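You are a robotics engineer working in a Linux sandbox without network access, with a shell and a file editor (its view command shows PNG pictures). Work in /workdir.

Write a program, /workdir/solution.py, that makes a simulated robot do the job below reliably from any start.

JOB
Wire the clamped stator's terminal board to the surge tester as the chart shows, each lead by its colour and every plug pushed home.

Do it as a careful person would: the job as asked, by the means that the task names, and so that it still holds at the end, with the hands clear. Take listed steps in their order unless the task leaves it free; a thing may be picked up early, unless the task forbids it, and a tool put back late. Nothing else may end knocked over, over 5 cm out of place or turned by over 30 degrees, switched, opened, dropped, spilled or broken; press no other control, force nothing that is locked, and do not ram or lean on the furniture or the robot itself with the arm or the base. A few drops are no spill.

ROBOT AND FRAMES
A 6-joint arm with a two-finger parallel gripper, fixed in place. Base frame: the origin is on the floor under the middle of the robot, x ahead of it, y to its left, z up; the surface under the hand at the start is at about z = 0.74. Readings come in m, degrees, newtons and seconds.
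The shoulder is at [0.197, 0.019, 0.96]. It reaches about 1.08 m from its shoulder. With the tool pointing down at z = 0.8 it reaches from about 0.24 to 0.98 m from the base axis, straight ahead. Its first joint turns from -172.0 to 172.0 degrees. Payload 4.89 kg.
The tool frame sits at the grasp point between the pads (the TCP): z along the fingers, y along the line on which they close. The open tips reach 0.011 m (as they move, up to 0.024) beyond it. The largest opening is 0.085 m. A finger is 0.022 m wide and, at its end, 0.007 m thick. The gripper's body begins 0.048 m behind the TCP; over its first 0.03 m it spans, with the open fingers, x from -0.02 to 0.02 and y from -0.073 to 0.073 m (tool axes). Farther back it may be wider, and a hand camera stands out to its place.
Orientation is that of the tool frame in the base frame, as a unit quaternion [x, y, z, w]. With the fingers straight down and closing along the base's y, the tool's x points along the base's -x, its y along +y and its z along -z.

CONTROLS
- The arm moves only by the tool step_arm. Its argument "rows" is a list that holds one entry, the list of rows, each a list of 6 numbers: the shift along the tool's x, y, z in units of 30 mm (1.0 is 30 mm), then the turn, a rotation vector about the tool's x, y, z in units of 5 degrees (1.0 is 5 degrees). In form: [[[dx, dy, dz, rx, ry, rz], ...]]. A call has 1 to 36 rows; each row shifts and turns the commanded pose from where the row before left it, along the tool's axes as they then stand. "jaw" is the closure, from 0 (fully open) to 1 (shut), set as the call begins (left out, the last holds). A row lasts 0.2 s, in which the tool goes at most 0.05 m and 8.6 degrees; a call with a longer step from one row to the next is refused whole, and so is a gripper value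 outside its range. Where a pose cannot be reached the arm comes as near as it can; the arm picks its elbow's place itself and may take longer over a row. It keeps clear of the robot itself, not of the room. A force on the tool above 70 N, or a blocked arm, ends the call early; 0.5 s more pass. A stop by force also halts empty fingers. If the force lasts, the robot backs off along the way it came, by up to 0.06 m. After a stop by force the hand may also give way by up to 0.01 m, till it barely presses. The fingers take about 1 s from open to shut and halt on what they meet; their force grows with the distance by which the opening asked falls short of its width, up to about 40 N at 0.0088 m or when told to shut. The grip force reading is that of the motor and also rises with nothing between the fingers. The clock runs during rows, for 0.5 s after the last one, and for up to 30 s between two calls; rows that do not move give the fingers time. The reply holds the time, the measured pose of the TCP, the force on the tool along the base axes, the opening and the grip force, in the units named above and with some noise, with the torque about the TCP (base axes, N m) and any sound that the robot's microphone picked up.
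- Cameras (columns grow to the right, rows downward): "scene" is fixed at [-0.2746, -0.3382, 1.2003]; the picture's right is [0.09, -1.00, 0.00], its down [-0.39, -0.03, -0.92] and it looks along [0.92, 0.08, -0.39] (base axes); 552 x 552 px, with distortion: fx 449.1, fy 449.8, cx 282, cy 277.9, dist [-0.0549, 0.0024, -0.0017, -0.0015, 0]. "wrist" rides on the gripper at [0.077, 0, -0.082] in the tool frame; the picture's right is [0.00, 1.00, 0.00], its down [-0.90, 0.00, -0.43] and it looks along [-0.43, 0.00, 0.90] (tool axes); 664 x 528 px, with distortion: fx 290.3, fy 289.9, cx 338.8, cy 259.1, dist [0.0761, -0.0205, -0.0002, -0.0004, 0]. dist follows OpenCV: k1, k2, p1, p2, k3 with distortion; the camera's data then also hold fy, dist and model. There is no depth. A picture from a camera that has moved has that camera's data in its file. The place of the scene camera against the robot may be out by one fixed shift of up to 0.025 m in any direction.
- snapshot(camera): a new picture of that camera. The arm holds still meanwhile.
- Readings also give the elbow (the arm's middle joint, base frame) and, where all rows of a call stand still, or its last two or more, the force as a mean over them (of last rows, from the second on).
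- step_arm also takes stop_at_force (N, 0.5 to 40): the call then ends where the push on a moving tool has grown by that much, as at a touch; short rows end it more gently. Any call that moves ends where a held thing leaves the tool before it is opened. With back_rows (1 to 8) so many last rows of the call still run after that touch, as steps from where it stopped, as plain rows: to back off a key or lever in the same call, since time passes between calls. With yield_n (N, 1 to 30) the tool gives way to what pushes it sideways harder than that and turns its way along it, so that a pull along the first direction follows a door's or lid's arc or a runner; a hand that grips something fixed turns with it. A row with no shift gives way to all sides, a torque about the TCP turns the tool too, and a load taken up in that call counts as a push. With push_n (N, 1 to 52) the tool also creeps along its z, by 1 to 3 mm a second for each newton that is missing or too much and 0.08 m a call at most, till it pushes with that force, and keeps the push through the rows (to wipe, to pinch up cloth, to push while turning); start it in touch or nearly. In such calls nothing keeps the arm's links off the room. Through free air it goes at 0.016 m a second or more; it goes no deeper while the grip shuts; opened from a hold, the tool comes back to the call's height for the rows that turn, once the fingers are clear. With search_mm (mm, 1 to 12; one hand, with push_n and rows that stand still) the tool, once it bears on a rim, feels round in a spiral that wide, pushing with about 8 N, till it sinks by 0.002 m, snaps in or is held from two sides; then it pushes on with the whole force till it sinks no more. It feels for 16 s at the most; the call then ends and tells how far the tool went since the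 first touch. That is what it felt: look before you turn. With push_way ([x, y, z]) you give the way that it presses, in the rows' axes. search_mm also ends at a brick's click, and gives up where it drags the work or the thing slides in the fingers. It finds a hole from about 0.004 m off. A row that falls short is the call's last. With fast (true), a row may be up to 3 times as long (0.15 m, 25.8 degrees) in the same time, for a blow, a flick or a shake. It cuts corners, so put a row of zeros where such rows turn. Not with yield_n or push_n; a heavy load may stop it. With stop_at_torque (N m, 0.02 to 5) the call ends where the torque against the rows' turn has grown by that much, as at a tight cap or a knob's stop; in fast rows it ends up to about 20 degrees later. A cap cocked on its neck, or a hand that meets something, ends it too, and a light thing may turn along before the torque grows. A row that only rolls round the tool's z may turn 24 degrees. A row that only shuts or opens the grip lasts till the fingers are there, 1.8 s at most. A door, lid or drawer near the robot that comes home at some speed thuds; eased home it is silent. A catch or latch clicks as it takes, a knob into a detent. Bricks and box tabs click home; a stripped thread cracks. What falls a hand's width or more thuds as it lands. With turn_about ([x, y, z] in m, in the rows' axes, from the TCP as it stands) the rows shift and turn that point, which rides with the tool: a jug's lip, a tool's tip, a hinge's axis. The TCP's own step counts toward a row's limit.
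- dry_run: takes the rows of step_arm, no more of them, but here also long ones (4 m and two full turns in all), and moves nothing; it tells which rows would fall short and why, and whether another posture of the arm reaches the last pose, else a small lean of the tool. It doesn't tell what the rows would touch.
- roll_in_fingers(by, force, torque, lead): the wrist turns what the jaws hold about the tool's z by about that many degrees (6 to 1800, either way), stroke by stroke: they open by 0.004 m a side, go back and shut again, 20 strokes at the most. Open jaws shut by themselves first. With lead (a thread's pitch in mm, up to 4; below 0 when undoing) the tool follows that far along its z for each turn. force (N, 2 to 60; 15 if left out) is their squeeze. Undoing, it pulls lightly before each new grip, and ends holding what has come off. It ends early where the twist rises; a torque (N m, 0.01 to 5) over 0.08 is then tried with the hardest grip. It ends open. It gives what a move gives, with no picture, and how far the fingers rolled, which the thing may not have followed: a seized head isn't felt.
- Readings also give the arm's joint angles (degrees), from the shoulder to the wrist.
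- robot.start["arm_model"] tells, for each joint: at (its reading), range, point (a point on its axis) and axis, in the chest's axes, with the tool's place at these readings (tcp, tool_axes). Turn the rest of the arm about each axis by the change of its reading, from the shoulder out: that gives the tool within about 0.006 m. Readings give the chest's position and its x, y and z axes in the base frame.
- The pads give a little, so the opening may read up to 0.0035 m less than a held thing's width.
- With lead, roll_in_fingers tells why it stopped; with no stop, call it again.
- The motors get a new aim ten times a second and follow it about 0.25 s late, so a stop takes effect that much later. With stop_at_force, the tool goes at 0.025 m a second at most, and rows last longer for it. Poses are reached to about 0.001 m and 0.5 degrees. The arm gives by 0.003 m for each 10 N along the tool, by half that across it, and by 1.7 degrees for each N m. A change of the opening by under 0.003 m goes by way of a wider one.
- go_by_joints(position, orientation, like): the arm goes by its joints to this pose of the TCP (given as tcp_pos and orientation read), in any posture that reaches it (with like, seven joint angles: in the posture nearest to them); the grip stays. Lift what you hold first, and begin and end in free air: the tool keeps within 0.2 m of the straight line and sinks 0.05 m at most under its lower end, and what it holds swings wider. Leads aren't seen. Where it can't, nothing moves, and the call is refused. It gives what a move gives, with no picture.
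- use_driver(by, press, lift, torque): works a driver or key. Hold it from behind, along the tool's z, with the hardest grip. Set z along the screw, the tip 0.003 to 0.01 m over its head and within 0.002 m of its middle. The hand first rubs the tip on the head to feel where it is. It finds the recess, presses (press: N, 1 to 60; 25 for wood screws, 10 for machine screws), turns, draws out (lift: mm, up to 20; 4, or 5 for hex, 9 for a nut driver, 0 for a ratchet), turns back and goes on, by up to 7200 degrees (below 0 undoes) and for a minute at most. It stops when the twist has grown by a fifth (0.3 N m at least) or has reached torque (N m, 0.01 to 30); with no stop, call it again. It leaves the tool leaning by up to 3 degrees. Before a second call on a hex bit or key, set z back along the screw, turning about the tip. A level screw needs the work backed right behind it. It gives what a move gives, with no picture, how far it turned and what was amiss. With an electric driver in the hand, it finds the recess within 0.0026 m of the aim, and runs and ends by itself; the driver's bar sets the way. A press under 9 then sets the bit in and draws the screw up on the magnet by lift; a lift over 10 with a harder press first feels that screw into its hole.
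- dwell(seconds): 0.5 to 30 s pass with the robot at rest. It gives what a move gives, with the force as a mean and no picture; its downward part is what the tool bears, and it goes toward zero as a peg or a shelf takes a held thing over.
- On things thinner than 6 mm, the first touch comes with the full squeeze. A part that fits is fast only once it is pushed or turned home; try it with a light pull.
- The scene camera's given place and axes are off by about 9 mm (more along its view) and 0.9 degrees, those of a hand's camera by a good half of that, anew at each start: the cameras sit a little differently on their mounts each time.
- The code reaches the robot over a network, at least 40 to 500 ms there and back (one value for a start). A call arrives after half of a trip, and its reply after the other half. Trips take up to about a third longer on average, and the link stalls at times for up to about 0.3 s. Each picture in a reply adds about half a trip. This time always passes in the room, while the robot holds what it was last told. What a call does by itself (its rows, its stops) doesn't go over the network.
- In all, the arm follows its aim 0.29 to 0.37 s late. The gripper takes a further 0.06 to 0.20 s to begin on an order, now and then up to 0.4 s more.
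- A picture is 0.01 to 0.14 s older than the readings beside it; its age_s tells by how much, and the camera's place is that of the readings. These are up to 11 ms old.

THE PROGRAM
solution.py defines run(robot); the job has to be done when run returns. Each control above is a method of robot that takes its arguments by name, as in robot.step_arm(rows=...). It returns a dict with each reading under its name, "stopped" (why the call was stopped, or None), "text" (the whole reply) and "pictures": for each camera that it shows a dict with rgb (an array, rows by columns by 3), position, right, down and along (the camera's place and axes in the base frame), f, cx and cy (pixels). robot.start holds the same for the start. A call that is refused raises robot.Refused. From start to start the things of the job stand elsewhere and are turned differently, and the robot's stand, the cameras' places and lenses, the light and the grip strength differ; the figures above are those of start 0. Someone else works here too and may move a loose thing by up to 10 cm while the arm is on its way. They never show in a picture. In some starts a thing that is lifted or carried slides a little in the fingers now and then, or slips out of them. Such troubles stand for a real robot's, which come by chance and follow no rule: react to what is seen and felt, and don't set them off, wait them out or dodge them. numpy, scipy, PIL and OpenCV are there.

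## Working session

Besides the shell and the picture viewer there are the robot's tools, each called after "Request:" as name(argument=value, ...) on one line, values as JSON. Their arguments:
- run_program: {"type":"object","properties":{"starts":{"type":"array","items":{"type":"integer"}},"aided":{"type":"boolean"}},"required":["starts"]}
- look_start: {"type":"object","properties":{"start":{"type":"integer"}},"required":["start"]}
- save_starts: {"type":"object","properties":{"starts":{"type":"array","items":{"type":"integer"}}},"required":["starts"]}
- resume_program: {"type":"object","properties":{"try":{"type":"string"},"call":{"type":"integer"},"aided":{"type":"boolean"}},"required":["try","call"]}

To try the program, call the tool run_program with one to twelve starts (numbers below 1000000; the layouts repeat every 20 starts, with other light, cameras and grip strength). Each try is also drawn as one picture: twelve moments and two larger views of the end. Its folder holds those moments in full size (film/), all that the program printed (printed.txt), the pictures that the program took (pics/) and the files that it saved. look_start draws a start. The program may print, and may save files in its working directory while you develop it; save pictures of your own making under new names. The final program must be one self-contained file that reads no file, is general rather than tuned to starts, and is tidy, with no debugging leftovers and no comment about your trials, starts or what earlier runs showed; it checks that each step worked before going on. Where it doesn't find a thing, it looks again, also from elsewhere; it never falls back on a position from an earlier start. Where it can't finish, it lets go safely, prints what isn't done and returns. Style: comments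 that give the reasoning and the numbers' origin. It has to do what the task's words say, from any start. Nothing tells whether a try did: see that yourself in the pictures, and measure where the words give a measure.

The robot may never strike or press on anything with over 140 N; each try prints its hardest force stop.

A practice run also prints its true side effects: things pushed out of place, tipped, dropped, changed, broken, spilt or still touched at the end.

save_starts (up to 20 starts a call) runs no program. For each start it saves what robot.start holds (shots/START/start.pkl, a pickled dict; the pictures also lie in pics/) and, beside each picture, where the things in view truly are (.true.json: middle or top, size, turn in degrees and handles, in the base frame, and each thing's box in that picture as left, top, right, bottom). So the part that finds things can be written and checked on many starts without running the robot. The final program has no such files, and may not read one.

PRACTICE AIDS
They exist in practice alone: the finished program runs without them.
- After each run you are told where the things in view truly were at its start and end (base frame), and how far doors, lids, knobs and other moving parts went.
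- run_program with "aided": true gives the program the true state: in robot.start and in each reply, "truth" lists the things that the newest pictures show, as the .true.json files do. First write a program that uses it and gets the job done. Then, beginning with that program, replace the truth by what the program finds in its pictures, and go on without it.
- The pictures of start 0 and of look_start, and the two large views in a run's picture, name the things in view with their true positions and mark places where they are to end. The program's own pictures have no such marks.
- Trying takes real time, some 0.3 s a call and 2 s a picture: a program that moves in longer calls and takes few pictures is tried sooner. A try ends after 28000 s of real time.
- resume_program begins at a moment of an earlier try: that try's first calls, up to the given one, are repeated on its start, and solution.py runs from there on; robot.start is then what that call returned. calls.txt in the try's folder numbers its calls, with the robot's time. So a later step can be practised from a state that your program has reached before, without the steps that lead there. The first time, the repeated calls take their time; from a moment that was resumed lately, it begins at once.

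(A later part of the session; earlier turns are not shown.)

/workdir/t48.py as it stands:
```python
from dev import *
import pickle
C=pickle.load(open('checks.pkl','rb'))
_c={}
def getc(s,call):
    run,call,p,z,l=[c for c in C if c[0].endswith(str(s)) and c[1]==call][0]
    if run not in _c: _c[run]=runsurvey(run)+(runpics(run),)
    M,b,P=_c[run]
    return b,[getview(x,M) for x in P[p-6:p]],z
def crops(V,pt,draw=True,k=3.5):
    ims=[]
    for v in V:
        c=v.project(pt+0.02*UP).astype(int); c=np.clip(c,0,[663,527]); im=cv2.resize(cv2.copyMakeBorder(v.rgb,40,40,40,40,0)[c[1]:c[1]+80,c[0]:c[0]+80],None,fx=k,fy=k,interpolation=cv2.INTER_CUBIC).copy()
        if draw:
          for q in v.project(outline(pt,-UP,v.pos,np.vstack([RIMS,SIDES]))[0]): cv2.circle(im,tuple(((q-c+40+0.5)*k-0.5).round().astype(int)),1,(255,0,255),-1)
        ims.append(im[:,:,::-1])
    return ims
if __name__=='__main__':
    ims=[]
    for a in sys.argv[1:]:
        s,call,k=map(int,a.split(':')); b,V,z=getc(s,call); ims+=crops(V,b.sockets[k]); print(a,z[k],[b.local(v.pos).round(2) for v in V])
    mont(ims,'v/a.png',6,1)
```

```bash
cd /workdir && cat src/y_shift.py src/z_run.py
```

```text
# ---------------------------------------------------------------- moving a plug that lies awkwardly

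ROUND_CABLE = 0.016   # opening that clears a cable by 6 mm a side
ROUND_PIN = 0.009     # opening with which a finger fits between the pins of two plugs that touch
SHALLOW = 0.004       # finger tips this far below a plug's axis pass over a cable that lies beside it
CAGE = 0.018          # opening in which a lying plug is loose but cannot swing away


def steep_pose(point, yaw, tilt, depth, bank=0.0):
    """Fingers astride something that runs through `point` along `yaw`, their lowest corner `depth` below it.

    The hand leans along it by `tilt` and across it by `bank`."""
    lowest = PAD_CORNER[2] * np.cos(tilt) - PAD_CORNER[0] * abs(np.sin(tilt))
    turn = Rot.from_rotvec(heading(yaw) * bank).as_matrix()
    return point + turn @ (UP * (lowest - depth) - heading(yaw) * 0.02 * np.sin(tilt)), turn @ tool_axes(yaw, tilt, np.pi)


def turned(pose, about, angle, shift):
    """The pose turned about the upright through a point, then shifted."""
    turn = Rot.from_rotvec(UP * angle).as_matrix()
    return about + turn @ (pose[0] - about) + shift, turn @ pose[1]


class Shifter(Hands):
    """Brings a plug that the leaning hand cannot take to where it can."""

    def steep_grips(self, point, way, depth, opening, others, tilts, swivels=(0,), bank=0.0, least=0.002):
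        """Ways to stand the fingers astride a plug or a cable, as (cost, posture, turn from `way`, tilt)."""
        grips = []
        for kin in self.arm.postures:
            tries = [(back + swivel, tilt) for back in (0, np.pi) for swivel in swivels for tilt in np.radians(tilts)]
            poses = [steep_pose(point, bearing(way) + turn, tilt, depth, bank) for turn, tilt in tries]
            gaps = np.min([self.clearance([moved(pose, UP * up) for pose in poses], opening, kin) for up in (0.003, 0.025, LOOK_UP)], 0)
            grips += [(abs(tilt - 0.2) + 2 * abs(np.sin(turn)) + 0.4 * (kin is not self.arm.kin) + 100 * max(0.008 - gap, 0), kin, turn, tilt)
                      for (turn, tilt), pose, gap in zip(tries, poses, gaps) if gap > least and fingers_fit(pose, opening, others)]
        return sorted(grips, key=lambda grip: grip[0])

    def slack(self, colour, points, spent=0.0):
        """How much cable is left over between points and the lead's standing plug, from which 0.1 m goes to come down."""
        mates = self.sockets_with(colour)
        if not mates:
            return np.ones(np.shape(points)[:-1])
        return LEAD - spent - 0.10 - np.linalg.norm((points - self.bench.sockets[mates[0]])[..., :2], axis=-1)

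    def handy_places(self, plug, sight, socket, postures):
        """Ways in which this plug could lie instead and be taken to its socket, the least trouble first."""
        bench, others = self.bench, sight.others(plug)
        u, v, turn = (m.ravel() for m in np.meshgrid(np.arange(-0.12, 0.15, 0.03), np.arange(-0.48, 0.49, 0.03), np.arange(-1.2, 1.21, 0.3)))
        places, yaws = bench.origin + np.c_[u, v, 0 * u + RADIUS] @ bench.frame, bench.yaw + turn
        ways = np.c_[np.cos(yaws), np.sin(yaws), 0 * yaws]
        far = np.linalg.norm(places - plug.middle, axis=1)
        clutter = sight.cables.clutter(places + ways * np.array([-0.015, 0.005])[:, None, None], 0.018, plug.colour).max(0)
        # Wired leads hang in front of the panels, and a lead that is loose at both ends could slide over the table's edge.
        cost = (5 * far + 0.7 * np.abs(wrap(yaws - bearing(plug.way))) + 1.5 * clutter + 0.3 * np.abs(turn) + 0.5 * self.worn(places, 0.04)
                + 0.5 * (np.abs(v) < 0.2) * bool(self.standing) + 8 * np.maximum(-u, 0) * (not self.sockets_with(plug.colour)))
        for twin in sight.twins(plug):
            # The stiff cable takes a loose twin along, as far as the move runs the way that this points.
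            taken = twin.middle + twin.way * ((places - plug.middle) @ twin.way)[:, None]
            cost += 2 * (np.linalg.norm(taken - places, axis=1) < 0.04)
        order = np.flatnonzero((far > 0.025) & (far < 0.45) & (self.slack(plug.colour, places) > 0))
        order = order[np.argsort(cost[order])][:1200]
        handy = self.handiness(places[order], yaws[order], others, postures)
        tried = []
        for k in order[np.argsort(cost[order] + 3 * (1 - handy) + 99 * (handy < 0.5))][:np.sum(handy >= 0.5)]:
            if len(tried) < 25 and not any(np.linalg.norm(places[k] - places[t]) < 0.035 and abs(turn[k] - turn[t]) < 0.35 for t in tried):
                tried.append(k)
                laid = Plug(plug.colour, places[k] + ways[k] * BODY / 2, ways[k])
                if self.plan(laid, others, socket, postures):
                    yield laid

    def hop(self, start, end, kin):
        """Poses that lift a held plug as little as will do and lower it to just above another place, or None."""
        for height in (0.03, 0.08, 0.14, 0.18):
            a, b = (at_height(pose, max(pose[0][2] + 0.015, end[0][2] + height)) for pose in (start, end))
            path = through(moved(start, UP * 0.004), a, b, moved(end, UP * 0.01))
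            if self.passable(path, 0.03, 0.002, kin) and (height == 0.18 or self.clearance(between(a, b), 0.03, kin, self.with_arches()).min() > -0.05):
                return path
        return None

    def move_plug(self, plug, sight, socket):
        """Take a plug from above, by its body or else by its pin, and lay it in a handy place.  Returns whether there was a way to."""
        others = sight.others(plug)
        # Close to a unit the hand may bank away from it, at the price of a shallower grip.
        grips = [(cost + extra + 0.8 * bool(turn) + 0.8 * bool(bank) + self.worn(plug.at(along), 0.01), along, opening, kin, turn, tilt, depth, bank)
                 for extra, along, opening, tilts in ((0, -BODY / 2, ROUND_PLUG, (-15, 0, 15, 30, 45)), (1.2, PIN, ROUND_PIN, (-15, 0, 15)))
                 for depth, bank in ((SHALLOW, 0), (0.0025, 0.26), (0.0025, -0.26))
                 for cost, kin, turn, tilt in self.steep_grips(plug.at(along), plug.way, depth, opening, others, tilts, bank=bank)]
        grips = sorted(grips, key=lambda grip: grip[0])[:16]
        # A plug that is let go turns back by half; so first come the grips from which the hand can lean over without that.
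        groups = [([kin], [g for g in grips if g[1] < 0 and g[3] is kin and not g[4] and g[0] < grips[0][0] + 1]) for kin in self.arm.postures]
        for postures, group in sorted((g for g in groups if g[1]), key=lambda g: g[1][0][0]) + [(None, grips)]:
            for laid in self.handy_places(plug, sight, socket, postures) if group else ():
                for _, along, opening, kin, turn, tilt, depth, bank in group:
                    def pose_for(p):
                        return steep_pose(p.at(along), bearing(p.way) + turn, tilt, depth, bank * (p is not laid))

                    path = self.hop(pose_for(plug), pose_for(laid), kin)
                    if path:
                        note("move", self.bench.local(plug.middle), self.bench.local(laid.middle), np.degrees(wrap(bearing(laid.way) - bearing(plug.way))), along, kin.sense, turn, tilt, bank, bool(postures))
                        self.spots += [plug.at(along), laid.middle]
                        self.grip_plug(plug, kin, pose_for, opening)
                        self.carry(path, step=0.02, settle=1, wary=True)
                        self.arm.go(*pose_for(laid), step=0.004, stop_at_force=3)
                        self.last_seen[plug.colour] = laid.middle
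                        if not postures or not self.lean_over(laid, others, socket, self.landing(plug, sight)):
                            self.let_go()
                        return True
        return False

    def lean_over(self, plug, others, socket, landing):
        """Change to the leaning grasp without letting the plug free, since its cable would spring back; then put it in."""
        arm = self.arm
        plan = self.plan(plug, others, socket, [arm.kin])
        if not plan:
            return False
        _, slant, yaw = plan
        grasp, held = grasp_pose(plug, slant), plug_in_hand(slant)
        # The pads' corner sags by 2 mm as the hand leans over.
        path = through(arm.aim, moved(arm.aim, UP * 0.003), moved(grasp, UP * 0.003), grasp)
        if not self.passable(path, CAGE, 0):
            return False
        face = plug.face
        for _ in range(2):
            self.gripped = None
            arm.grip(CAGE)
            if not arm.follow(path, settle=2, stop_at_force=7) and arm.pose[0][2] > grasp[0][2] + 0.004:
                return False
            note("lean", np.degrees(slant), np.degrees(yaw - self.bench.yaw), (arm.pose[0] - grasp[0]) * 1000)
            self.close(THICK)
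            # While it was loose, its cable may have drawn the plug along the fingers; then they take hold anew.
            slide = slip(held, plug_between_fingers([(arm.look(), arm.pose)], held, 0.1))[1]
            note("caged", slide * 1000)
            grasp = moved(grasp, plug.way * slide)
            if abs(slide) < 0.003 or not self.passable([grasp], CAGE, 0):
                break
            face, path = face + plug.way * slide, [grasp]
        self.deliver(Plug(plug.colour, face, heading(bearing(arm.pose[1][:, 2]))), socket, yaw, landing)
        return True

    def draw_cable(self, plug, sight, socket):
        """Take a plug's cable and draw the plug along the table.  Returns whether there was a way to.

        The cable is stiff: over up to 0.1 m the plug follows as if on a rod and keeps two thirds of a turn.  From
        farther off it can only be pulled."""
        bench, line, others = self.bench, sight.cables.trace(plug), sight.others(plug)
        moves = np.array(list(product(np.arange(-1.75, 1.76, 0.35), (0.05, 0.08, 0.12, 0.16, 0.21), (-1, -0.5, 0, 0.5, 1))))
        options, last = [], -9
        for i in range(4, min(len(line) - 2, 40)):
            point, way = line[i], unit(line[i - 2] - line[i + 2])
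            beside = np.array([point + way * a + np.cross(UP, way) * b for a in (-0.01, 0, 0.01) for b in (-0.0105, 0.0105)])
            if i < last + 4 or bench.local(point)[0] < -0.2 or sight.cables.clutter(beside, 0.0035).max() > 0.5:
                continue
            grips = self.steep_grips(point, way, 0.001, ROUND_CABLE, others + [plug], (-15, 0, 15, 30, 45, 60), (0, -0.4, 0.4), least=0.004)
            if not grips:
                continue
            last = i
            angles, lengths, twists = moves[(i < 17) | (np.abs(moves[:, 0]) < 0.8) & (np.abs(moves[:, 0] - moves[:, 2]) < 0.4)].T
            ends = point + np.array([heading(bearing(-way) + a) * d for a, d in zip(angles, lengths)])
            middles = ends + Rot.from_rotvec(np.outer(0.67 * twists, UP)).apply(plug.middle - point)
            handy = self.handiness(middles, bearing(plug.way) + 0.67 * twists, others)
            good = (bench.local(ends)[:, 0] > -0.19) & (np.abs(bench.local(ends)[:, 1]) < 0.5) & (handy > 0.25)
            good &= self.slack(plug.colour, ends, 0.006 * i) > min(0, self.slack(plug.colour, point, 0.006 * i))
            good &= np.linalg.norm(middles - plug.middle, axis=1) > 0.025
            cost = grips[0][0] + 0.02 * i + self.worn(point, 0.015) + 3 * lengths + 0.3 * np.abs(angles) + 0.5 * np.abs(twists) + 3 * (1 - handy)
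            options += [(cost[k], point, way, grips, ends[k] - point, twists[k], middles[k]) for k in np.flatnonzero(good)]
        for _, point, way, grips, shift, twist, middle in sorted(options, key=lambda o: o[0])[:150]:
            for _, kin, turn, tilt in grips[:4]:
                pose = steep_pose(point, bearing(way) + turn, tilt, 0.001)
                end = turned(pose, point, twist, shift + UP * 0.008)
                if self.passable(between(moved(pose, UP * 0.008), end), ROUND_CABLE, 0.003, kin):
                    note("draw", len(line), bench.local(point), shift @ bench.frame.T, bench.local(middle), kin.sense, turn, tilt, twist)
                    self.spots.append(point)
                    self.grip_cable(plug.colour, point, way, kin, pose)
                    self.arm.go(*moved(self.arm.aim, UP * 0.008), settle=0)
                    self.arm.go(*end, step=0.02, stop_at_force=5)
                    self.let_go()
                    self.last_seen[plug.colour] = middle
                    return True
        return False

    def grip_cable(self, colour, point, way, kin, pose):
        """Look at a cable once more from just above, set the fingers down astride it and close them."""
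        arm = self.arm
        self.travel(moved(pose, UP * LOOK_UP), kin, opening=ROUND_PLUG)
        top = TopView(arm.look(), self.bench, 0.002, point, 0.06)
        offsets, side = np.arange(-0.012, 0.0121, 0.001), np.cross(UP, way)
        like = top.read(top.like[..., COLOURS.index(colour)], point + offsets[:, None, None] * side + np.linspace(-0.008, 0.008, 9)[:, None] * way)
        like = np.convolve(like.mean(1), np.ones(3) / 3, "same") - 10 * np.abs(offsets)
        note("cable", like.max(), offsets[like.argmax()])
        if like.max() < 0.2:
            raise Trouble("the cable is not where it was seen")
        pose = moved(pose, side * offsets[like.argmax()])
        arm.go(*moved(pose, UP * 0.012), step=0.02, opening=ROUND_CABLE, stop_at_force=6)
        arm.go(*moved(pose, -UP * 0.003), step=0.003, stop_at_force=3)
        arm.go(*moved(arm.pose, UP * 0.001), settle=0)
        self.close(THIN)

    def haul_paths(self, socket):
        """How to lay out anew the lead that stands in a socket: (posture, pose at the socket, high path, low path), or None.

        Both paths run from the table to the socket.  Taken backward, the high one lifts the whole lead, lets its
        far plug touch down beside the panels and draws it toward the robot, so that its pin ends up pointing away."""
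        bench, point = self.bench, self.bench.sockets[socket]
        loose = [bench.local(self.last_seen[c])[1] for c in self.open_colours() if c in self.last_seen and c != self.standing[socket]]
        sides = sorted((1, -1), key=lambda side: sum(v * side > 0 for v in loose) + np.linalg.norm(bench.at(0, 0.3 * side) - self.base))
        for side, top, kin, slant, back in product(sides, (0.68, 0.55), self.arm.postures, np.radians([30, 45]), (0.12, 0.04)):
            held = plug_in_hand(slant)
            lay = grasp_pose(Plug("", bench.at(back - 0.08, 0.27 * side, RADIUS), heading(bench.yaw)), slant)
            corners = [(back - 0.08, 0.27 * side, 0.05), (back - 0.23, 0.31 * side, 0.25), (back, 0.35 * side, 0.42),
                       (back, 0.35 * side, top), (-0.03, bench.local(point)[1], top)]
            for yaw, _ in sorted(zip(*self.insertion_yaws(held, socket, kin)), key=lambda y: abs(y[0] - bench.yaw) - 50 * y[1])[:3]:
                low = self.carry_path(lay, held, socket, yaw, kin, 0.002)
                high = low and self.turning_path(lay, upright_pose(point + UP * 0.09, held, yaw), held[0], corners, kin, 0.002)
                if high:
                    return kin, upright_pose(point, held, yaw), high, low
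        return None

    def haul(self, colour):
        """Pull out a lead's standing plug and lay the lead out anew.  Returns whether there was a way to."""
        arm, mates = self.arm, self.sockets_with(colour)
        paths = mates and self.haul_paths(mates[0])
        if not paths:
            return False
        kin, home, high, low = paths
        note("haul", colour, kin.sense, self.bench.local(high[0][0]), np.degrees(bearing(home[1][:, 2]) - self.bench.yaw))
        self.reach_standing(home, kin)
        self.close(THICK)
        if not self.draw_out(0.03):
            self.withdraw()
            raise Trouble("the standing plug did not come out")
        del self.standing[mates[0]]
        self.last_seen[colour] = high[0][0]
        if not self.go_back(high):
            self.go_back(low)
        self.set_down()
        self.let_go()
        return True

# ---------------------------------------------------------------- the job

class Job(Shifter):
    """Decides afresh after every step, from what stands in the sockets and what is seen on the table."""

    PATIENCE, STEPS = 16, 100   # tries for one plug, and for all

    def __init__(self, robot):
        super().__init__(robot)
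        self.wanted = []                                  # the chart's colour for each socket
        self.tried = {colour: [] for colour in COLOURS}   # what has been tried since a plug of this colour last went home
        self.pressed = [0] * 12                           # how often each socket's plug has been pressed in again
        self.doubted = []                                 # the sockets whose plugs did not look home at the last check
        self.pops, self.checked = 0, False                # pops heard until then, and whether nothing was touched since

    def burden(self, plug, sight):
        """How much it speaks against taking this plug next.

        A cable drags along what lies on it, and an outer plug's cable sweeps its twin against the units.  A lead
        that has been begun is finished before more cables come to lie on it."""
        covers = 6 * np.sqrt(sight.covers(plug)) + 3 * np.sqrt(sum(map(sight.covers, sight.twins(plug))))
        return (covers + 0.8 * sight.sweeps(plug) + 10 * abs(self.bench.local(plug.middle)[1]) + 5 * (1 - plug.quality)
                + 0.5 * self.worn(plug.middle, 0.01) - 2.5 * len(self.sockets_with(plug.colour)) + 0.4 * len(self.tried[plug.colour]))

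    def socket_for(self, plug):
        """The nearer socket comes first, so that the twin is dragged least."""
        empty = [socket for socket in range(12) if self.wanted[socket] == plug.colour and socket not in self.standing]
        return min(empty, key=lambda socket: np.linalg.norm(self.bench.sockets[socket] - plug.face))

    def choose(self, colours):
        """The colour to work on next, and a sight that shows a loose plug of it, if one was found."""
        begun = [colour for colour in colours if self.sockets_with(colour)]
        sight = self.find(begun or colours)
        if not sight:
            self.phantoms = []
            return min(begun or colours, key=lambda colour: len(self.tried[colour])), None
        plug = min((p for p in sight.plugs if p.colour in colours), key=lambda p: self.burden(p, sight))
        note("seen", *["%s %.2f %.1f," % (p.colour[:3], p.quality, self.burden(p, sight)) for p in sight.plugs], [p.colour[:3] for p in sight.doubtful])
        self.side = np.sign(self.bench.local(plug.face)[1])
        self.threaded = any(map(sight.covers, [plug] + sight.twins(plug)))
        if (self.tried[plug.colour] or plug.quality < 0.9 or unit(sight.eye - plug.face)[2] < 0.8
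                or not self.plan(plug, sight.others(plug), self.socket_for(plug))):
            # While nothing can be done, the look moves along the cable, of which the fingers hide much.
            back = 0.06 * (self.tried[plug.colour].count(None) % 3)
            closer = self.overview(plug.middle - plug.way * back, 0.25 + back / 2)
            own = [p for p in closer.plugs if p.colour == plug.colour]
            if all(p.gap(plug.middle) > 0.01 for p in own):
                self.phantoms.append(plug.middle)
            if own or plug.quality < 0.9:
                sight = closer
        return plug.colour, sight

    def work_on(self, colour, sight):
        """Do the simplest thing for this lead that is possible and has not failed too often."""
        tried = self.tried[colour]
        self.wary = bool(tried)
        plugs = [p for p in sight.plugs if p.colour == colour] if sight else []
        burdens = [self.burden(p, sight) for p in plugs]
        options = [(rank + burden - min(burdens), way, (plug, sight, self.socket_for(plug))) for plug, burden in zip(plugs, burdens)
                   for way, rank in ((self.connect, 3.6 * (sight.cables.flanks(plug) > 0.5)), (self.move_plug, 1.5), (self.draw_cable, 2.6))]
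        if plugs or not sight or len(tried) > 2:
            options.append((5.2 - 0.25 * len(tried), self.haul, (colour,)))
        # After the plug has been shifted, taking it as it lies deserves a fresh try.
        counts = tried if not tried or tried[-1] == self.connect else [way for way in tried if way != self.connect]
        for _, way, arguments in sorted(options, key=lambda option: option[0] + counts.count(option[1])):
            note("==", colour, arguments[-1], way.__name__, len(plugs), len(tried))
            tried.append(way)
            if way(*arguments):
                return
            tried.pop()
        tried += [None] * (1 if sight else 4)
        raise Trouble(f"the {colour} plug lies where the hand cannot get at it" if plugs else f"no loose {colour} plug was seen")

    def check_standing(self):
        """Look at the standing plugs from six sides and press in those that do not look home.

        A slow pull on a cable can draw a plug without a sound, so this is done at the end as well as after a pop."""
        bench, self.pops = self.bench, self.arm.heard("pop")
        views = [self.look_at(panel.mean(0) + 0.02 * UP, 0.27, yaw=bench.yaw + turn, lean=0.8)
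                 for panel in np.split(bench.sockets, 2) for turn in (0.6, 0, -0.6)]
        # Cables may hide a plug; once it has been pressed, the pictures have to speak against it.
        self.doubted = [s for s in sorted(self.standing) if looks_home(views, bench.sockets[s]) < -0.12 * bool(self.pressed[s])]
        again = [socket for socket in self.doubted if self.pressed[socket] < 3]
        note("doubted", self.doubted, again)
        self.checked = not again
        for socket in again:
            self.pressed[socket] += 1
            self.press_in(socket)

    def recover(self):
        """After trouble: put down what the hand holds and take the hand away."""
        try:
            if self.holding():
                self.set_down()
            self.let_go()
            self.rise()
        except Trouble as trouble:
            print(trouble)

    def wire(self):
        for _ in range(self.STEPS):
            colours, before = [c for c in self.open_colours() if len(self.tried[c]) < self.PATIENCE], set(self.standing)
            try:
                if self.pops < self.arm.heard("pop") or not (colours or self.checked):
                    self.check_standing()
                elif colours:
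                    self.checked = False
                    self.work_on(*self.choose(colours))
                else:
                    break
            except Trouble as trouble:
                print(f"Trying again: {trouble}")
                note("trouble", trouble)
                self.recover()
            for socket in set(self.standing) - before:
                self.tried[self.wanted[socket]], self.spots, self.pressed[socket] = [], [], 0

    def do(self):
        self.wanted = self.study()
        # The side far from the shoulder is cleared first, since a lead from the cramped side may have to be laid out there.
        self.side = np.sign(self.bench.local(self.base)[1]) * -1
        for side in (-self.side, self.side):
            self.overview(self.bench.at(0.05, 0.33 * side))
        self.wire()
        # The hand ends open and well above the leads.
        self.travel(self.viewpoint(self.bench.at(-0.04, 0, PANEL_HEIGHT), 0.35, self.bench.yaw), opening=0.085)


def run(robot):
    job = Job(robot)
    try:
        job.do()
    except Trouble as trouble:
        print(trouble)
    if not job.wanted:
        print("Not done: no lead is wired")
    for socket, colour in enumerate(job.wanted):
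        place = f"socket {socket % 6 + 1} of the {'tester' if socket >= 6 else 'terminal board'}"
        if socket not in job.standing:
            print(f"Not done: {place} lacks its {colour} plug")
        elif socket in job.doubted:
            print(f"Not done: the {colour} plug in {place} does not look home")
```

```bash
cd /workdir && cat t49.py; echo ------; cat t50.py; echo -----; cat exp14.py | head -80; echo ----; cat devwrap.py
```

```text
from t48 import *
import t42
WANT=['green','black','white','red','yellow','blue','red','yellow','blue','black','white','green']
H=np.arange(-0.002,0.0131,0.001)
BOOTP=np.array([(0.0003 - BODY - BOOT, 0.0025, 0.0003, -1, a) for a in (-65,65)])
NEAR=np.array([(0.003 - BODY, RADIUS - 0.003, 0.003, 1, a) for a in (-50,-30,-10,10,30,50)])
TB=np.vstack([RIMS,SIDES,NEAR])
def feats(view,socket,colour):
    faces=socket+H[:,None]*UP
    points,normals=outline(faces,0*faces-UP,view.pos,TB)
    uv=view.project(points); n=unit(view.project(points+0.001*normals)-uv+1e-9); out=0.7*n
    pairs=[(sample(view.tones,uv+step),sample(view.tones,uv-step)) for step in (out,out[...,::-1]*[1,-1])]
    across,along=(((a-b)**2).sum(-1)/((a+b).sum(-1)+180)**2 for a,b in pairs)
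    rgb=view.rgb.astype(np.float32)
    ring=socket+0.02*np.array([heading(a) for a in np.linspace(0,6.2,24)])
    ground=np.percentile(sample(rgb,view.project(ring)).mean(1),70)
    ins,outs=sample(rgb,uv-1.5*n),sample(rgb,uv+1.5*n)
    ok=view.inside(uv)&(sample(view.hand,uv)==0)
    hole=sample(rgb,view.project(socket+np.array([0,0,0.0])))
    return dict(across=across,along=along,ins=ins,outs=outs,ground=ground,ok=ok,flat=np.linalg.norm(unit(view.pos-socket)[:2]),dist=np.linalg.norm(view.pos-socket),hole=hole,eye=view.pos)
if __name__=='__main__':
    D=[]
    for run,call,p,z,l in C:
        s=int(run[-3:]); b,V,z=getc(s,call)
        for k in range(12):
            if not np.isnan(z[k]): D.append((s,call,k,z[k],[feats(v,b.sockets[k],WANT[k]) for v in V]))
    for s in (42,43,45,46,48,69,51,55,73,76):
        b,V,E=t42.load(s)
        for k in range(12): D.append((s,0,k,0.0,[feats(V[i],b.sockets[k],WANT[k]) for i in (1,2,3,5,6,7)]))
    pickle.dump(D,open('homeset.pkl','wb')); print(len(D))
------
from t49 import *
D=pickle.load(open('homeset.pkl','rb'))
def own(rgb,ground,colour):
    like=likeness(rgb,ground); hue=like[...,:4].max(-1); light=rgb.mean(-1)/ground
    if colour=='white': return (1-ramp(hue,0.1,0.5))*ramp(light,0.45,0.65)
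    if colour=='black': return (1-ramp(hue,0.3,0.7))*ramp(light,0.65,0.45)
    return ramp(like[...,COLOURS.index(colour)],0.2,0.7)
def foreign(rgb,ground,colour):
    like=likeness(rgb,ground); light=rgb.mean(-1)/ground
    f=np.concatenate([ramp(like[...,:4],0.3,0.7),0*light[...,None],ramp(light,0.5,0.35)[...,None]*(like[...,:4].max(-1,keepdims=True)<0.3)],-1)
    return np.delete(f,COLOURS.index(colour),-1).max(-1)
def score(F,colour,mode,pts,eps=1e-4,pw=1,vis=0):
    num=den=0
    for f in F:
        a=((f['across']-f['along'])/(f['across']+f['along']+eps)); o=own(f['ins'],f['ground'],colour)
        if mode==0: e=a
        elif mode==1: e=a*o
        elif mode==2: e=np.maximum(a,0)*o
        elif mode==3: e=a*o*(1-foreign(f['outs'],f['ground'],colour)*(colour=='white'))
        elif mode==4: e=a*o*(1-0.7*own(f['outs'],f['ground'],colour)*(colour!='white'))
        w=f['flat']**pw*f['ok'].all()*(0.27/f['dist'])*(o[2:9,12:18].mean()+0.05)**vis+1e-9
        num=num+w*e[:,pts].mean(1); den+=w
    return num/den
def rep(name,**kw):
    m=np.array([(lambda c:c[1:4].max()-c[6:].max())(score(F,WANT[k],**kw)) for s,call,k,z,F in D])
    z=np.array([d[3] for d in D]); k=np.array([d[2] for d in D])
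    print(name,'| other home',np.sort(m[(z<1.5)&(k!=10)])[:4].round(2),'proud',np.sort(m[(z>4)&(k!=10)])[-3:].round(2),'| white home',np.sort(m[(z<1.5)&(k==10)])[:5].round(2),'proud',np.sort(m[(z>4)&(k==10)])[::-1].round(2))
    return m
if __name__=='__main__':
  for pn,pts in (('rims',np.r_[0:12]),('top',np.r_[6:12]),('bot',np.r_[0:6]),('near',np.r_[20:26]),('rims+near',np.r_[0:12,20:26]),('top+near',np.r_[6:12,20:26])):
    for mode in (0,1,3):
        rep(f'{pn} {mode}',mode=mode,pts=pts,vis=1)
-----

# ---------------------------------------------------------------- the job

class Job(Shifter):
    """Decides afresh after every step, from what stands in the sockets and what is seen on the table."""

    PATIENCE, STEPS = 16, 100   # tries for one plug, and for all

    def __init__(self, robot):
        super().__init__(robot)
        self.wanted = []                                  # the chart's colour for each socket
        self.tried = {colour: [] for colour in COLOURS}   # what has been tried since a plug of this colour last went home
        self.pressed = [0] * 12                           # how often each socket's plug has been pressed in again
        self.doubted = []                                 # the sockets whose plugs did not look home at the last check
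        self.pops, self.checked = 0, False                # pops heard until then, and whether nothing was touched since

    def burden(self, plug, sight):
        """How much it speaks against taking this plug next.

        A cable drags along what lies on it, and an outer plug's cable sweeps its twin against the units.  A lead
        that has been begun is finished before more cables come to lie on it."""
        covers = 6 * np.sqrt(sight.covers(plug)) + 3 * np.sqrt(sum(map(sight.covers, sight.twins(plug))))
        return (covers + 0.8 * sight.sweeps(plug) + 10 * abs(self.bench.local(plug.middle)[1]) + 5 * (1 - plug.quality)
                + 0.5 * self.worn(plug.middle, 0.01) - 2.5 * len(self.sockets_with(plug.colour)) + 0.4 * len(self.tried[plug.colour]))

    def socket_for(self, plug):
        """The nearer socket comes first, so that the twin is dragged least."""
        empty = [socket for socket in range(12) if self.wanted[socket] == plug.colour and socket not in self.standing]
        return min(empty, key=lambda socket: np.linalg.norm(self.bench.sockets[socket] - plug.face))

    def choose(self, colours):
        """The colour to work on next, and a sight that shows a loose plug of it, if one was found."""
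        begun = [colour for colour in colours if self.sockets_with(colour)]
        sight = self.find(begun or colours)
        if not sight:
            self.phantoms = []
            return min(begun or colours, key=lambda colour: len(self.tried[colour])), None
        plug = min((p for p in sight.plugs if p.colour in colours), key=lambda p: self.burden(p, sight))
        note("seen", *["%s %.2f %.1f," % (p.colour[:3], p.quality, self.burden(p, sight)) for p in sight.plugs], [p.colour[:3] for p in sight.doubtful])
        self.side = np.sign(self.bench.local(plug.face)[1])
        self.threaded = any(map(sight.covers, [plug] + sight.twins(plug)))
        if (self.tried[plug.colour] or plug.quality < 0.9 or unit(sight.eye - plug.face)[2] < 0.8
                or not self.plan(plug, sight.others(plug), self.socket_for(plug))):
            # While nothing can be done, the look moves along the cable, of which the fingers hide much.
            back = 0.06 * (self.tried[plug.colour].count(None) % 3)
            closer = self.overview(plug.middle - plug.way * back, 0.25 + back / 2)
            own = [p for p in closer.plugs if p.colour == plug.colour]
            if all(p.gap(plug.middle) > 0.01 for p in own):
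                self.phantoms.append(plug.middle)
            if own or plug.quality < 0.9:
                sight = closer
        return plug.colour, sight

    def work_on(self, colour, sight):
        """Do the simplest thing for this lead that is possible and has not failed too often."""
        tried = self.tried[colour]
        self.wary = bool(tried)
        plugs = [p for p in sight.plugs if p.colour == colour] if sight else []
        burdens = [self.burden(p, sight) for p in plugs]
        options = [(rank + burden - min(burdens), way, (plug, sight, self.socket_for(plug))) for plug, burden in zip(plugs, burdens)
                   for way, rank in ((self.connect, 3.6 * (sight.cables.flanks(plug) > 0.5)), (self.move_plug, 1.5), (self.draw_cable, 2.6))]
        if plugs or not sight or len(tried) > 2:
            options.append((5.2 - 0.25 * len(tried), self.haul, (colour,)))
        # After the plug has been shifted, taking it as it lies deserves a fresh try.
        counts = tried if not tried or tried[-1] == self.connect else [way for way in tried if way != self.connect]
        for _, way, arguments in sorted(options, key=lambda option: option[0] + counts.count(option[1])):
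            note("==", colour, arguments[-1], way.__name__, len(plugs), len(tried))
            tried.append(way)
            if way(*arguments):
                return
            tried.pop()
        tried += [None] * (1 if sight else 4)
        raise Trouble(f"the {colour} plug lies where the hand cannot get at it" if plugs else f"no loose {colour} plug was seen")

    def check_standing(self):
        """Look at the standing plugs from six sides and press in those that do not look home.

        A slow pull on a cable can draw a plug without a sound, so this is done at the end as well as after a pop."""
        bench, self.pops = self.bench, self.arm.heard("pop")
        views = [self.look_at(panel.mean(0) + 0.02 * UP, 0.27, yaw=bench.yaw + turn, lean=0.8)
----

# ---- development wrapper
import json as _json, pickle as _pickle
np.set_printoptions(precision=4, suppress=True, linewidth=220)
_SKIP=('time_s','tcp_pos','orientation','wrist_force','wrist_torque','width','gripper_force','joint angles','elbow','chest position','chest axes',"joints allow a turn about the tool's z of",'truth','mean force')
_LIMIT=4200
class _Late(BaseException): pass
class _Spy:
    def __init__(s,robot):
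        s._r=robot; s.start=robot.start; s.Refused=robot.Refused; s.n=0; s.pics=0; s.last=robot.start; s.truth=robot.start.get('truth')
        s.f=open('log.jsonl','w'); s.notes=open('notes.txt','w'); s.told=[]
    def __getattr__(s,name):
        fn=getattr(s._r,name)
        def call(**kw):
            if s.last['time_s']-s.start['time_s']>_LIMIT: raise _Late()
            r=fn(**kw); s.n+=1
            rec={k:v for k,v in r.items() if k not in('pictures','text')}
            rec['call']=s.n; rec['name']=name; rec['kw']={k:v for k,v in kw.items() if k!='rows'}
            if 'rows' in kw: rec['nrows']=len(kw['rows'][0])
            if r.get('truth') is not None: s.truth=r['truth']
            if name=='snapshot':
                s.pics+=1; rec['pic']=s.pics; rec['position']=list(r['pictures'][kw['camera']]['position'])
            elif 'tcp_pos' in r:
                s.last=r
                extra=[l for l in r['text'].split('\n') if l.split(':')[0] not in _SKIP]
                rec['extra']=extra
                extra=[e[:70] for e in extra if not e.startswith('stop') and e not in s.told]
                s.told+=[e for e in extra if e.startswith('hardest')]
                if extra or r['stopped']: note('  ~',(r['stopped'] or '')[:60],extra)
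            s.f.write(_json.dumps(rec,default=lambda o:np.asarray(o).tolist())+'\n'); s.f.flush()
            return r
        return call
_SPY=None
def note(*a):
    print(f'[{_SPY.n} p{_SPY.pics} t{_SPY.last["time_s"]}]',*[round(float(x),4) if isinstance(x,(float,np.floating)) else x for x in a],file=_SPY.notes,flush=True)
_run=run
def run(robot):
    global _SPY
    _SPY=_Spy(robot)
    try: _run(_SPY)
    except _Late: print('DEV TIME LIMIT')
    note('end')
```

```bash
cd /workdir && ls runs | tail -30; cat nt.sh; cat lg.py; ls runs/023* -d; tail -50 runs/023*113*/notes.txt
```

```text
021_start51
021_start55
021_start69
021_start73
021_start76
021_start78
022_start100
022_start101
022_start102
022_start103
022_start104
022_start105
022_start106
022_start107
022_start108
022_start109
022_start47
022_start78
023_start110
023_start111
023_start112
023_start113
023_start114
023_start115
023_start116
023_start117
023_start118
023_start119
023_start120
023_start121
#!/bin/bash
# nt.sh RUN [from to]: notes without noise
grep -v -E "~  \['stops so far[^']*'\]$|~  \['heard: snap'\]" runs/$1/notes.txt | sed -E "s/'stops so far[^']*'//; s/stopped in row ([0-9]+): the force on the tool changed by as much a/force row \1/; s/  +/ /g; s/([0-9]\.[0-9]{3})[0-9]/\1/g" | awk -v a=${2:-0} -v b=${3:-99999} '{n=substr($1,2)+0; if(n>=a&&n<=b)print}' | cut -c1-170
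from dev import *
run,a,b_=sys.argv[1],int(sys.argv[2]),int(sys.argv[3])
M,b=runsurvey('runs/'+run)
for l in open('runs/'+run+'/log.jsonl'):
    r=json.loads(l)
    if a<=r['call']<=b_:
        if r['name']=='snapshot': print(r['call'],'pic',r['pic']); continue
        R=Rot.from_quat(r['orientation']).as_matrix()
        print(r['call'],r['time_s'],r.get('nrows'),np.round(b.local(r['tcp_pos']),3),'z',np.round(b.frame@R[:,2],2),'F',np.round(b.frame@r['wrist_force'],1),'w',r['width'],{k:round(v,2) if isinstance(v,float) else v for k,v in r['kw'].items()},(r['stopped'] or '')[:40],r.get('heard',''))
runs/023_start110
runs/023_start111
runs/023_start112
runs/023_start113
runs/023_start114
runs/023_start115
runs/023_start116
runs/023_start117
runs/023_start118
runs/023_start119
runs/023_start120
runs/023_start121
[517 p109 t1682.1] home? 0.3897 0.3923 0.5163 0.0
[517 p109 t1682.1] home? 0.3125 0.8271 0.3144 0.0
[517 p109 t1682.1] home? 0.6434 0.5601 0.5088 -1.0
[517 p109 t1682.1] home? 0.5005 0.4629 0.2899 0.0
[517 p109 t1682.1] home? 0.4121 0.5676 0.3985 0.0
[517 p109 t1682.1] home? 0.0396 0.2739 0.1422 -1.0
[517 p109 t1682.1] home? 0.3603 0.5024 0.3642 -1.0
[517 p109 t1682.1] doubted [10] [10]
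[523 p109 t1708.5]   ~ stopped in row 6: the force on the tool changed by as much a []
[524 p109 t1709.9] press 10 0.0075 80.0 -1
[550 p119 t1789.1] == white white haul 0 0
[550 p119 t1789.1] haul white -1 [0.0055 0.27   0.0225] -0.0
[555 p119 t1809.8] grip 0.0149 [-0.31 -1.57  1.01]
[556 p119 t1812.8]   ~  ['heard: pop']
[557 p119 t1828.7]   ~ stopped in row 10: the force on the tool changed by as much  []
[558 p119 t1859.6]   ~ stopped in row 34: the force on the tool passed its limit at ['the forearm leant on something, up to 120 N', 'heard: thud']
[559 p119 t1860.4]   ~ stopped in row 1: the force on the tool passed its limit at  []
[562 p119 t1882.0]   ~  ['out of reach, approached as far as the arm can: row 18 (row 18: the ar']
[563 p119 t1883.3]   ~  ['out of reach, approached as far as the arm can: row 2 (row 2: the arm ']
[576 p125 t1913.0] home? 0.4888 0.5409 0.709 -1.0
[576 p125 t1913.0] home? 0.4132 0.6083 0.7192 0.0
[576 p125 t1913.0] home? 0.4342 0.7478 0.7456 0.0
[576 p125 t1913.0] home? 0.4362 0.5778 0.6261 0.0
[576 p125 t1913.0] home? 0.0896 0.3515 0.5872 0.0
[576 p125 t1913.0] home? 0.5024 0.5951 0.8374 -1.0
[576 p125 t1913.0] home? 0.4864 0.5701 0.5302 -1.0
[576 p125 t1913.0] home? 0.4457 0.6619 0.5927 0.0
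[576 p125 t1913.0] home? 0.2766 0.5403 0.2053 0.0
[576 p125 t1913.0] home? 0.409 0.5716 0.5197 0.0
[576 p125 t1913.0] doubted [] []
[598 p136 t1981.3] == white white haul 0 1
[598 p136 t1981.3] trouble no loose white plug was seen
[625 p148 t2080.1] == white white haul 0 5
[625 p148 t2080.1] trouble no loose white plug was seen
[649 p158 t2163.3] == white white haul 0 9
[649 p158 t2163.3] trouble no loose white plug was seen
[675 p169 t2250.9] == white white haul 0 13
[675 p169 t2250.9] trouble no loose white plug was seen
[689 p175 t2286.0] home? 0.4619 0.5439 0.7054 -1.0
[689 p175 t2286.0] home? 0.3924 0.6128 0.6973 0.0
[689 p175 t2286.0] home? 0.4633 0.7672 0.7351 0.0
[689 p175 t2286.0] home? 0.4545 0.6013 0.6263 -1.0
[689 p175 t2286.0] home? 0.1427 0.4242 0.5998 -1.0
[689 p175 t2286.0] home? 0.5327 0.5948 0.8094 0.0
[689 p175 t2286.0] home? 0.5672 0.564 0.5486 -1.0
[689 p175 t2286.0] home? 0.5324 0.6697 0.5972 0.0
[689 p175 t2286.0] home? 0.3129 0.5924 0.2206 -1.0
[689 p175 t2286.0] home? 0.4454 0.583 0.5561 0.0
[689 p175 t2286.0] doubted [] []
[690 p175 t2289.3] end
```

```bash
cd /workdir && python3 t50.py; sed -n 80,200p exp14.py
```

```text
rims 0 | other home [0.03 0.05 0.05 0.09] proud [-0.17 -0.16 -0.11] | white home [-0.05 -0.03 -0.    0.03  0.04] proud [ 0.14  0.12  0.08  0.07  0.07  0.07  0.07  0.06  0.04  0.02 -0.05 -0.07 -0.22]
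rims 1 | other home [-0.03 -0.03 -0.    0.01] proud [-0.14 -0.13 -0.05] | white home [0.04 0.05 0.07 0.07 0.1 ] proud [ 0.15  0.12  0.12  0.11  0.1   0.09  0.06  0.06  0.03 -0.02 -0.05 -0.12 -0.19]
rims 3 | other home [-0.12 -0.03 -0.03 -0.03] proud [-0.14 -0.13 -0.05] | white home [0.03 0.07 0.08 0.08 0.08] proud [ 0.16  0.12  0.12  0.12  0.09  0.08  0.07  0.06  0.05 -0.04 -0.05 -0.13 -0.18]
top 0 | other home [-0.14 -0.11 -0.1  -0.09] proud [-0.36 -0.29  0.03] | white home [-0.25 -0.22 -0.2  -0.16 -0.12] proud [ 0.05  0.04  0.01  0.   -0.   -0.01 -0.09 -0.09 -0.13 -0.26 -0.3  -0.36 -0.42]
top 1 | other home [-0.06 -0.05 -0.04 -0.04] proud [-0.25 -0.14 -0.06] | white home [-0.07 -0.05 -0.05 -0.03 -0.03] proud [ 0.07  0.03  0.01 -0.01 -0.01 -0.04 -0.07 -0.11 -0.23 -0.29 -0.3  -0.36 -0.42]
top 3 | other home [-0.06 -0.04 -0.03 -0.02] proud [-0.25 -0.14 -0.06] | white home [-0.09 -0.06 -0.05 -0.04 -0.03] proud [ 0.1   0.09  0.04 -0.01 -0.05 -0.06 -0.1  -0.15 -0.15 -0.21 -0.32 -0.32 -0.35]
bot 0 | other home [-0.32 -0.27 -0.17 -0.13] proud [-0.04  0.14  0.17] | white home [-0.11 -0.1   0.1   0.11  0.14] proud [ 0.27  0.26  0.22  0.21  0.2   0.12  0.11  0.11  0.1   0.09  0.05 -0.01 -0.11]
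bot 1 | other home [-0.24 -0.19 -0.15 -0.15] proud [-0.14  0.21  0.21] | white home [0.03 0.05 0.06 0.07 0.08] proud [ 0.36  0.31  0.27  0.27  0.23  0.2   0.18  0.15  0.14  0.09  0.09  0.06 -0.02]
bot 3 | other home [-0.32 -0.3  -0.29 -0.27] proud [-0.14  0.21  0.21] | white home [0.05 0.05 0.06 0.08 0.08] proud [ 0.36  0.31  0.29  0.23  0.23  0.2   0.18  0.15  0.1   0.09  0.07  0.04 -0.02]
near 0 | other home [-0.36 -0.31 -0.3  -0.29] proud [-0.29 -0.22 -0.1 ] | white home [-0.36 -0.29 -0.27 -0.26 -0.24] proud [ 0.01 -0.13 -0.18 -0.19 -0.21 -0.26 -0.34 -0.35 -0.49 -0.5  -0.52 -0.54 -0.57]
near 1 | other home [-0.41 -0.36 -0.36 -0.3 ] proud [-0.37 -0.13 -0.09] | white home [-0.27 -0.26 -0.25 -0.23 -0.22] proud [ 0.   -0.07 -0.13 -0.15 -0.19 -0.22 -0.32 -0.36 -0.4  -0.47 -0.53 -0.55 -0.56]
near 3 | other home [-0.41 -0.36 -0.36 -0.3 ] proud [-0.37 -0.13 -0.09] | white home [-0.25 -0.24 -0.24 -0.23 -0.22] proud [-0.   -0.07 -0.13 -0.14 -0.29 -0.32 -0.32 -0.4  -0.4  -0.47 -0.53 -0.55 -0.56]
rims+near 0 | other home [0.02 0.03 0.03 0.03] proud [-0.24 -0.17 -0.12] | white home [-0.08 -0.06 -0.04 -0.03 -0.02] proud [ 0.05  0.04  0.03  0.02  0.02  0.   -0.01 -0.02 -0.04 -0.07 -0.11 -0.15 -0.21]
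rims+near 1 | other home [-0.02 -0.02  0.01  0.01] proud [-0.18 -0.17 -0.11] | white home [-0.01  0.02  0.03  0.04  0.04] proud [ 0.05  0.04  0.04  0.03  0.03  0.02  0.01 -0.01 -0.05 -0.05 -0.14 -0.15 -0.25]
rims+near 3 | other home [-0.14 -0.05 -0.04 -0.02] proud [-0.18 -0.17 -0.11] | white home [-0.03 -0.01 -0.01 -0.01  0.02] proud [ 0.05  0.05  0.04  0.04  0.03  0.03  0.02 -0.04 -0.05 -0.07 -0.15 -0.19 -0.25]
top+near 0 | other home [-0.16 -0.07 -0.06 -0.04] proud [-0.31 -0.23 -0.03] | white home [-0.2  -0.18 -0.16 -0.16 -0.15] proud [-0.   -0.04 -0.05 -0.06 -0.15 -0.19 -0.21 -0.21 -0.22 -0.24 -0.27 -0.32 -0.44]
top+near 1 | other home [-0.13 -0.12 -0.04 -0.04] proud [-0.27 -0.1  -0.09] | white home [-0.12 -0.09 -0.08 -0.07 -0.07] proud [-0.01 -0.02 -0.04 -0.06 -0.08 -0.09 -0.21 -0.21 -0.22 -0.3  -0.32 -0.33 -0.45]
top+near 3 | other home [-0.09 -0.06 -0.05 -0.04] proud [-0.27 -0.1  -0.09] | white home [-0.11 -0.11 -0.11 -0.1  -0.09] proud [ 0.01 -0.01 -0.04 -0.05 -0.08 -0.08 -0.2  -0.21 -0.25 -0.29 -0.32 -0.34 -0.42]
        views = [self.look_at(panel.mean(0) + 0.02 * UP, 0.27, yaw=bench.yaw + turn, lean=0.8)
                 for panel in np.split(bench.sockets, 2) for turn in (0.6, 0, -0.6)]
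        # Cables may hide a plug; once it has been pressed, the pictures have to speak against it.
        self.doubted = [s for s in sorted(self.standing) if looks_home(views, bench.sockets[s]) < -0.12 * bool(self.pressed[s])]
        again = [socket for socket in self.doubted if self.pressed[socket] < 3]
        note("doubted", self.doubted, again)
        self.checked = not again
        for socket in again:
            self.pressed[socket] += 1
            self.press_in(socket)

    def recover(self):
        """After trouble: put down what the hand holds and take the hand away."""
        try:
            if self.holding():
                self.set_down()
            self.let_go()
            self.rise()
        except Trouble as trouble:
            print(trouble)

    def wire(self):
        for _ in range(self.STEPS):
            colours, before = [c for c in self.open_colours() if len(self.tried[c]) < self.PATIENCE], set(self.standing)
            try:
                if self.pops < self.arm.heard("pop") or not (colours or self.checked):
                    self.check_standing()
                elif colours:
                    self.checked = False
                    self.work_on(*self.choose(colours))
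                else:
                    break
            except Trouble as trouble:
                print(f"Trying again: {trouble}")
                note("trouble", trouble)
                self.recover()
            for socket in set(self.standing) - before:
                self.tried[self.wanted[socket]], self.spots, self.pressed[socket] = [], [], 0

    def do(self):
        self.wanted = self.study()
        # The side far from the shoulder is cleared first, since a lead from the cramped side may have to be laid out there.
        self.side = np.sign(self.bench.local(self.base)[1]) * -1
        for side in (-self.side, self.side):
            self.overview(self.bench.at(0.05, 0.33 * side))
        self.wire()
        # The hand ends open and well above the leads.
        self.travel(self.viewpoint(self.bench.at(-0.04, 0, PANEL_HEIGHT), 0.35, self.bench.yaw), opening=0.085)


def run(robot):
    job = Job(robot)
    try:
        job.do()
    except Trouble as trouble:
        print(trouble)
    if not job.wanted:
        print("Not done: no lead is wired")
    for socket, colour in enumerate(job.wanted):
        place = f"socket {socket % 6 + 1} of the {'tester' if socket >= 6 else 'terminal board'}"
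        if socket not in job.standing:
            print(f"Not done: {place} lacks its {colour} plug")
        elif socket in job.doubted:
            print(f"Not done: the {colour} plug in {place} does not look home")

_wire=Job.wire
def wire(self):
    _wire(self); arm=self.arm
    rng=np.random.default_rng(int(abs(self.bench.origin[0])*1e7))
    held=plug_in_hand(np.radians(35))
    picks=list(rng.permutation(sorted(self.standing))[:3])
    if rng.random()<0.5 and 10 not in picks and 10 in self.standing: picks[0]=10
    out=rng.random()<0.4
    for n,socket in enumerate(picks):
        if n==2 and not out: break
        try:
            ways = [(gap - (kin is not arm.kin), kin, yaw) for kin in arm.postures for yaw, gap in zip(*self.insertion_yaws(held, socket, kin))]
            _,kin,yaw=max(ways,key=lambda w:w[0])
            home=upright_pose(self.bench.sockets[socket],held,yaw)
            self.reach_standing(home,kin); arm.grip(0); arm.trim()
            popped=self.draw_out(0.010 if n<2 else 0.04)
            if n==2: arm.go(*moved(arm.aim,self.bench.left*0.02-self.bench.away*0.02),stop_at_force=4)
            note('INJECT',socket,n==2,popped,arm.width)
            self.withdraw()
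        except Trouble as t:
            note('inject trouble',t); self.recover()
    self.pops=arm.heard('pop'); self.checked=False; self.pressed=[0]*12
    note('INJECTED'); _wire(self)
Job.wire=wire
```

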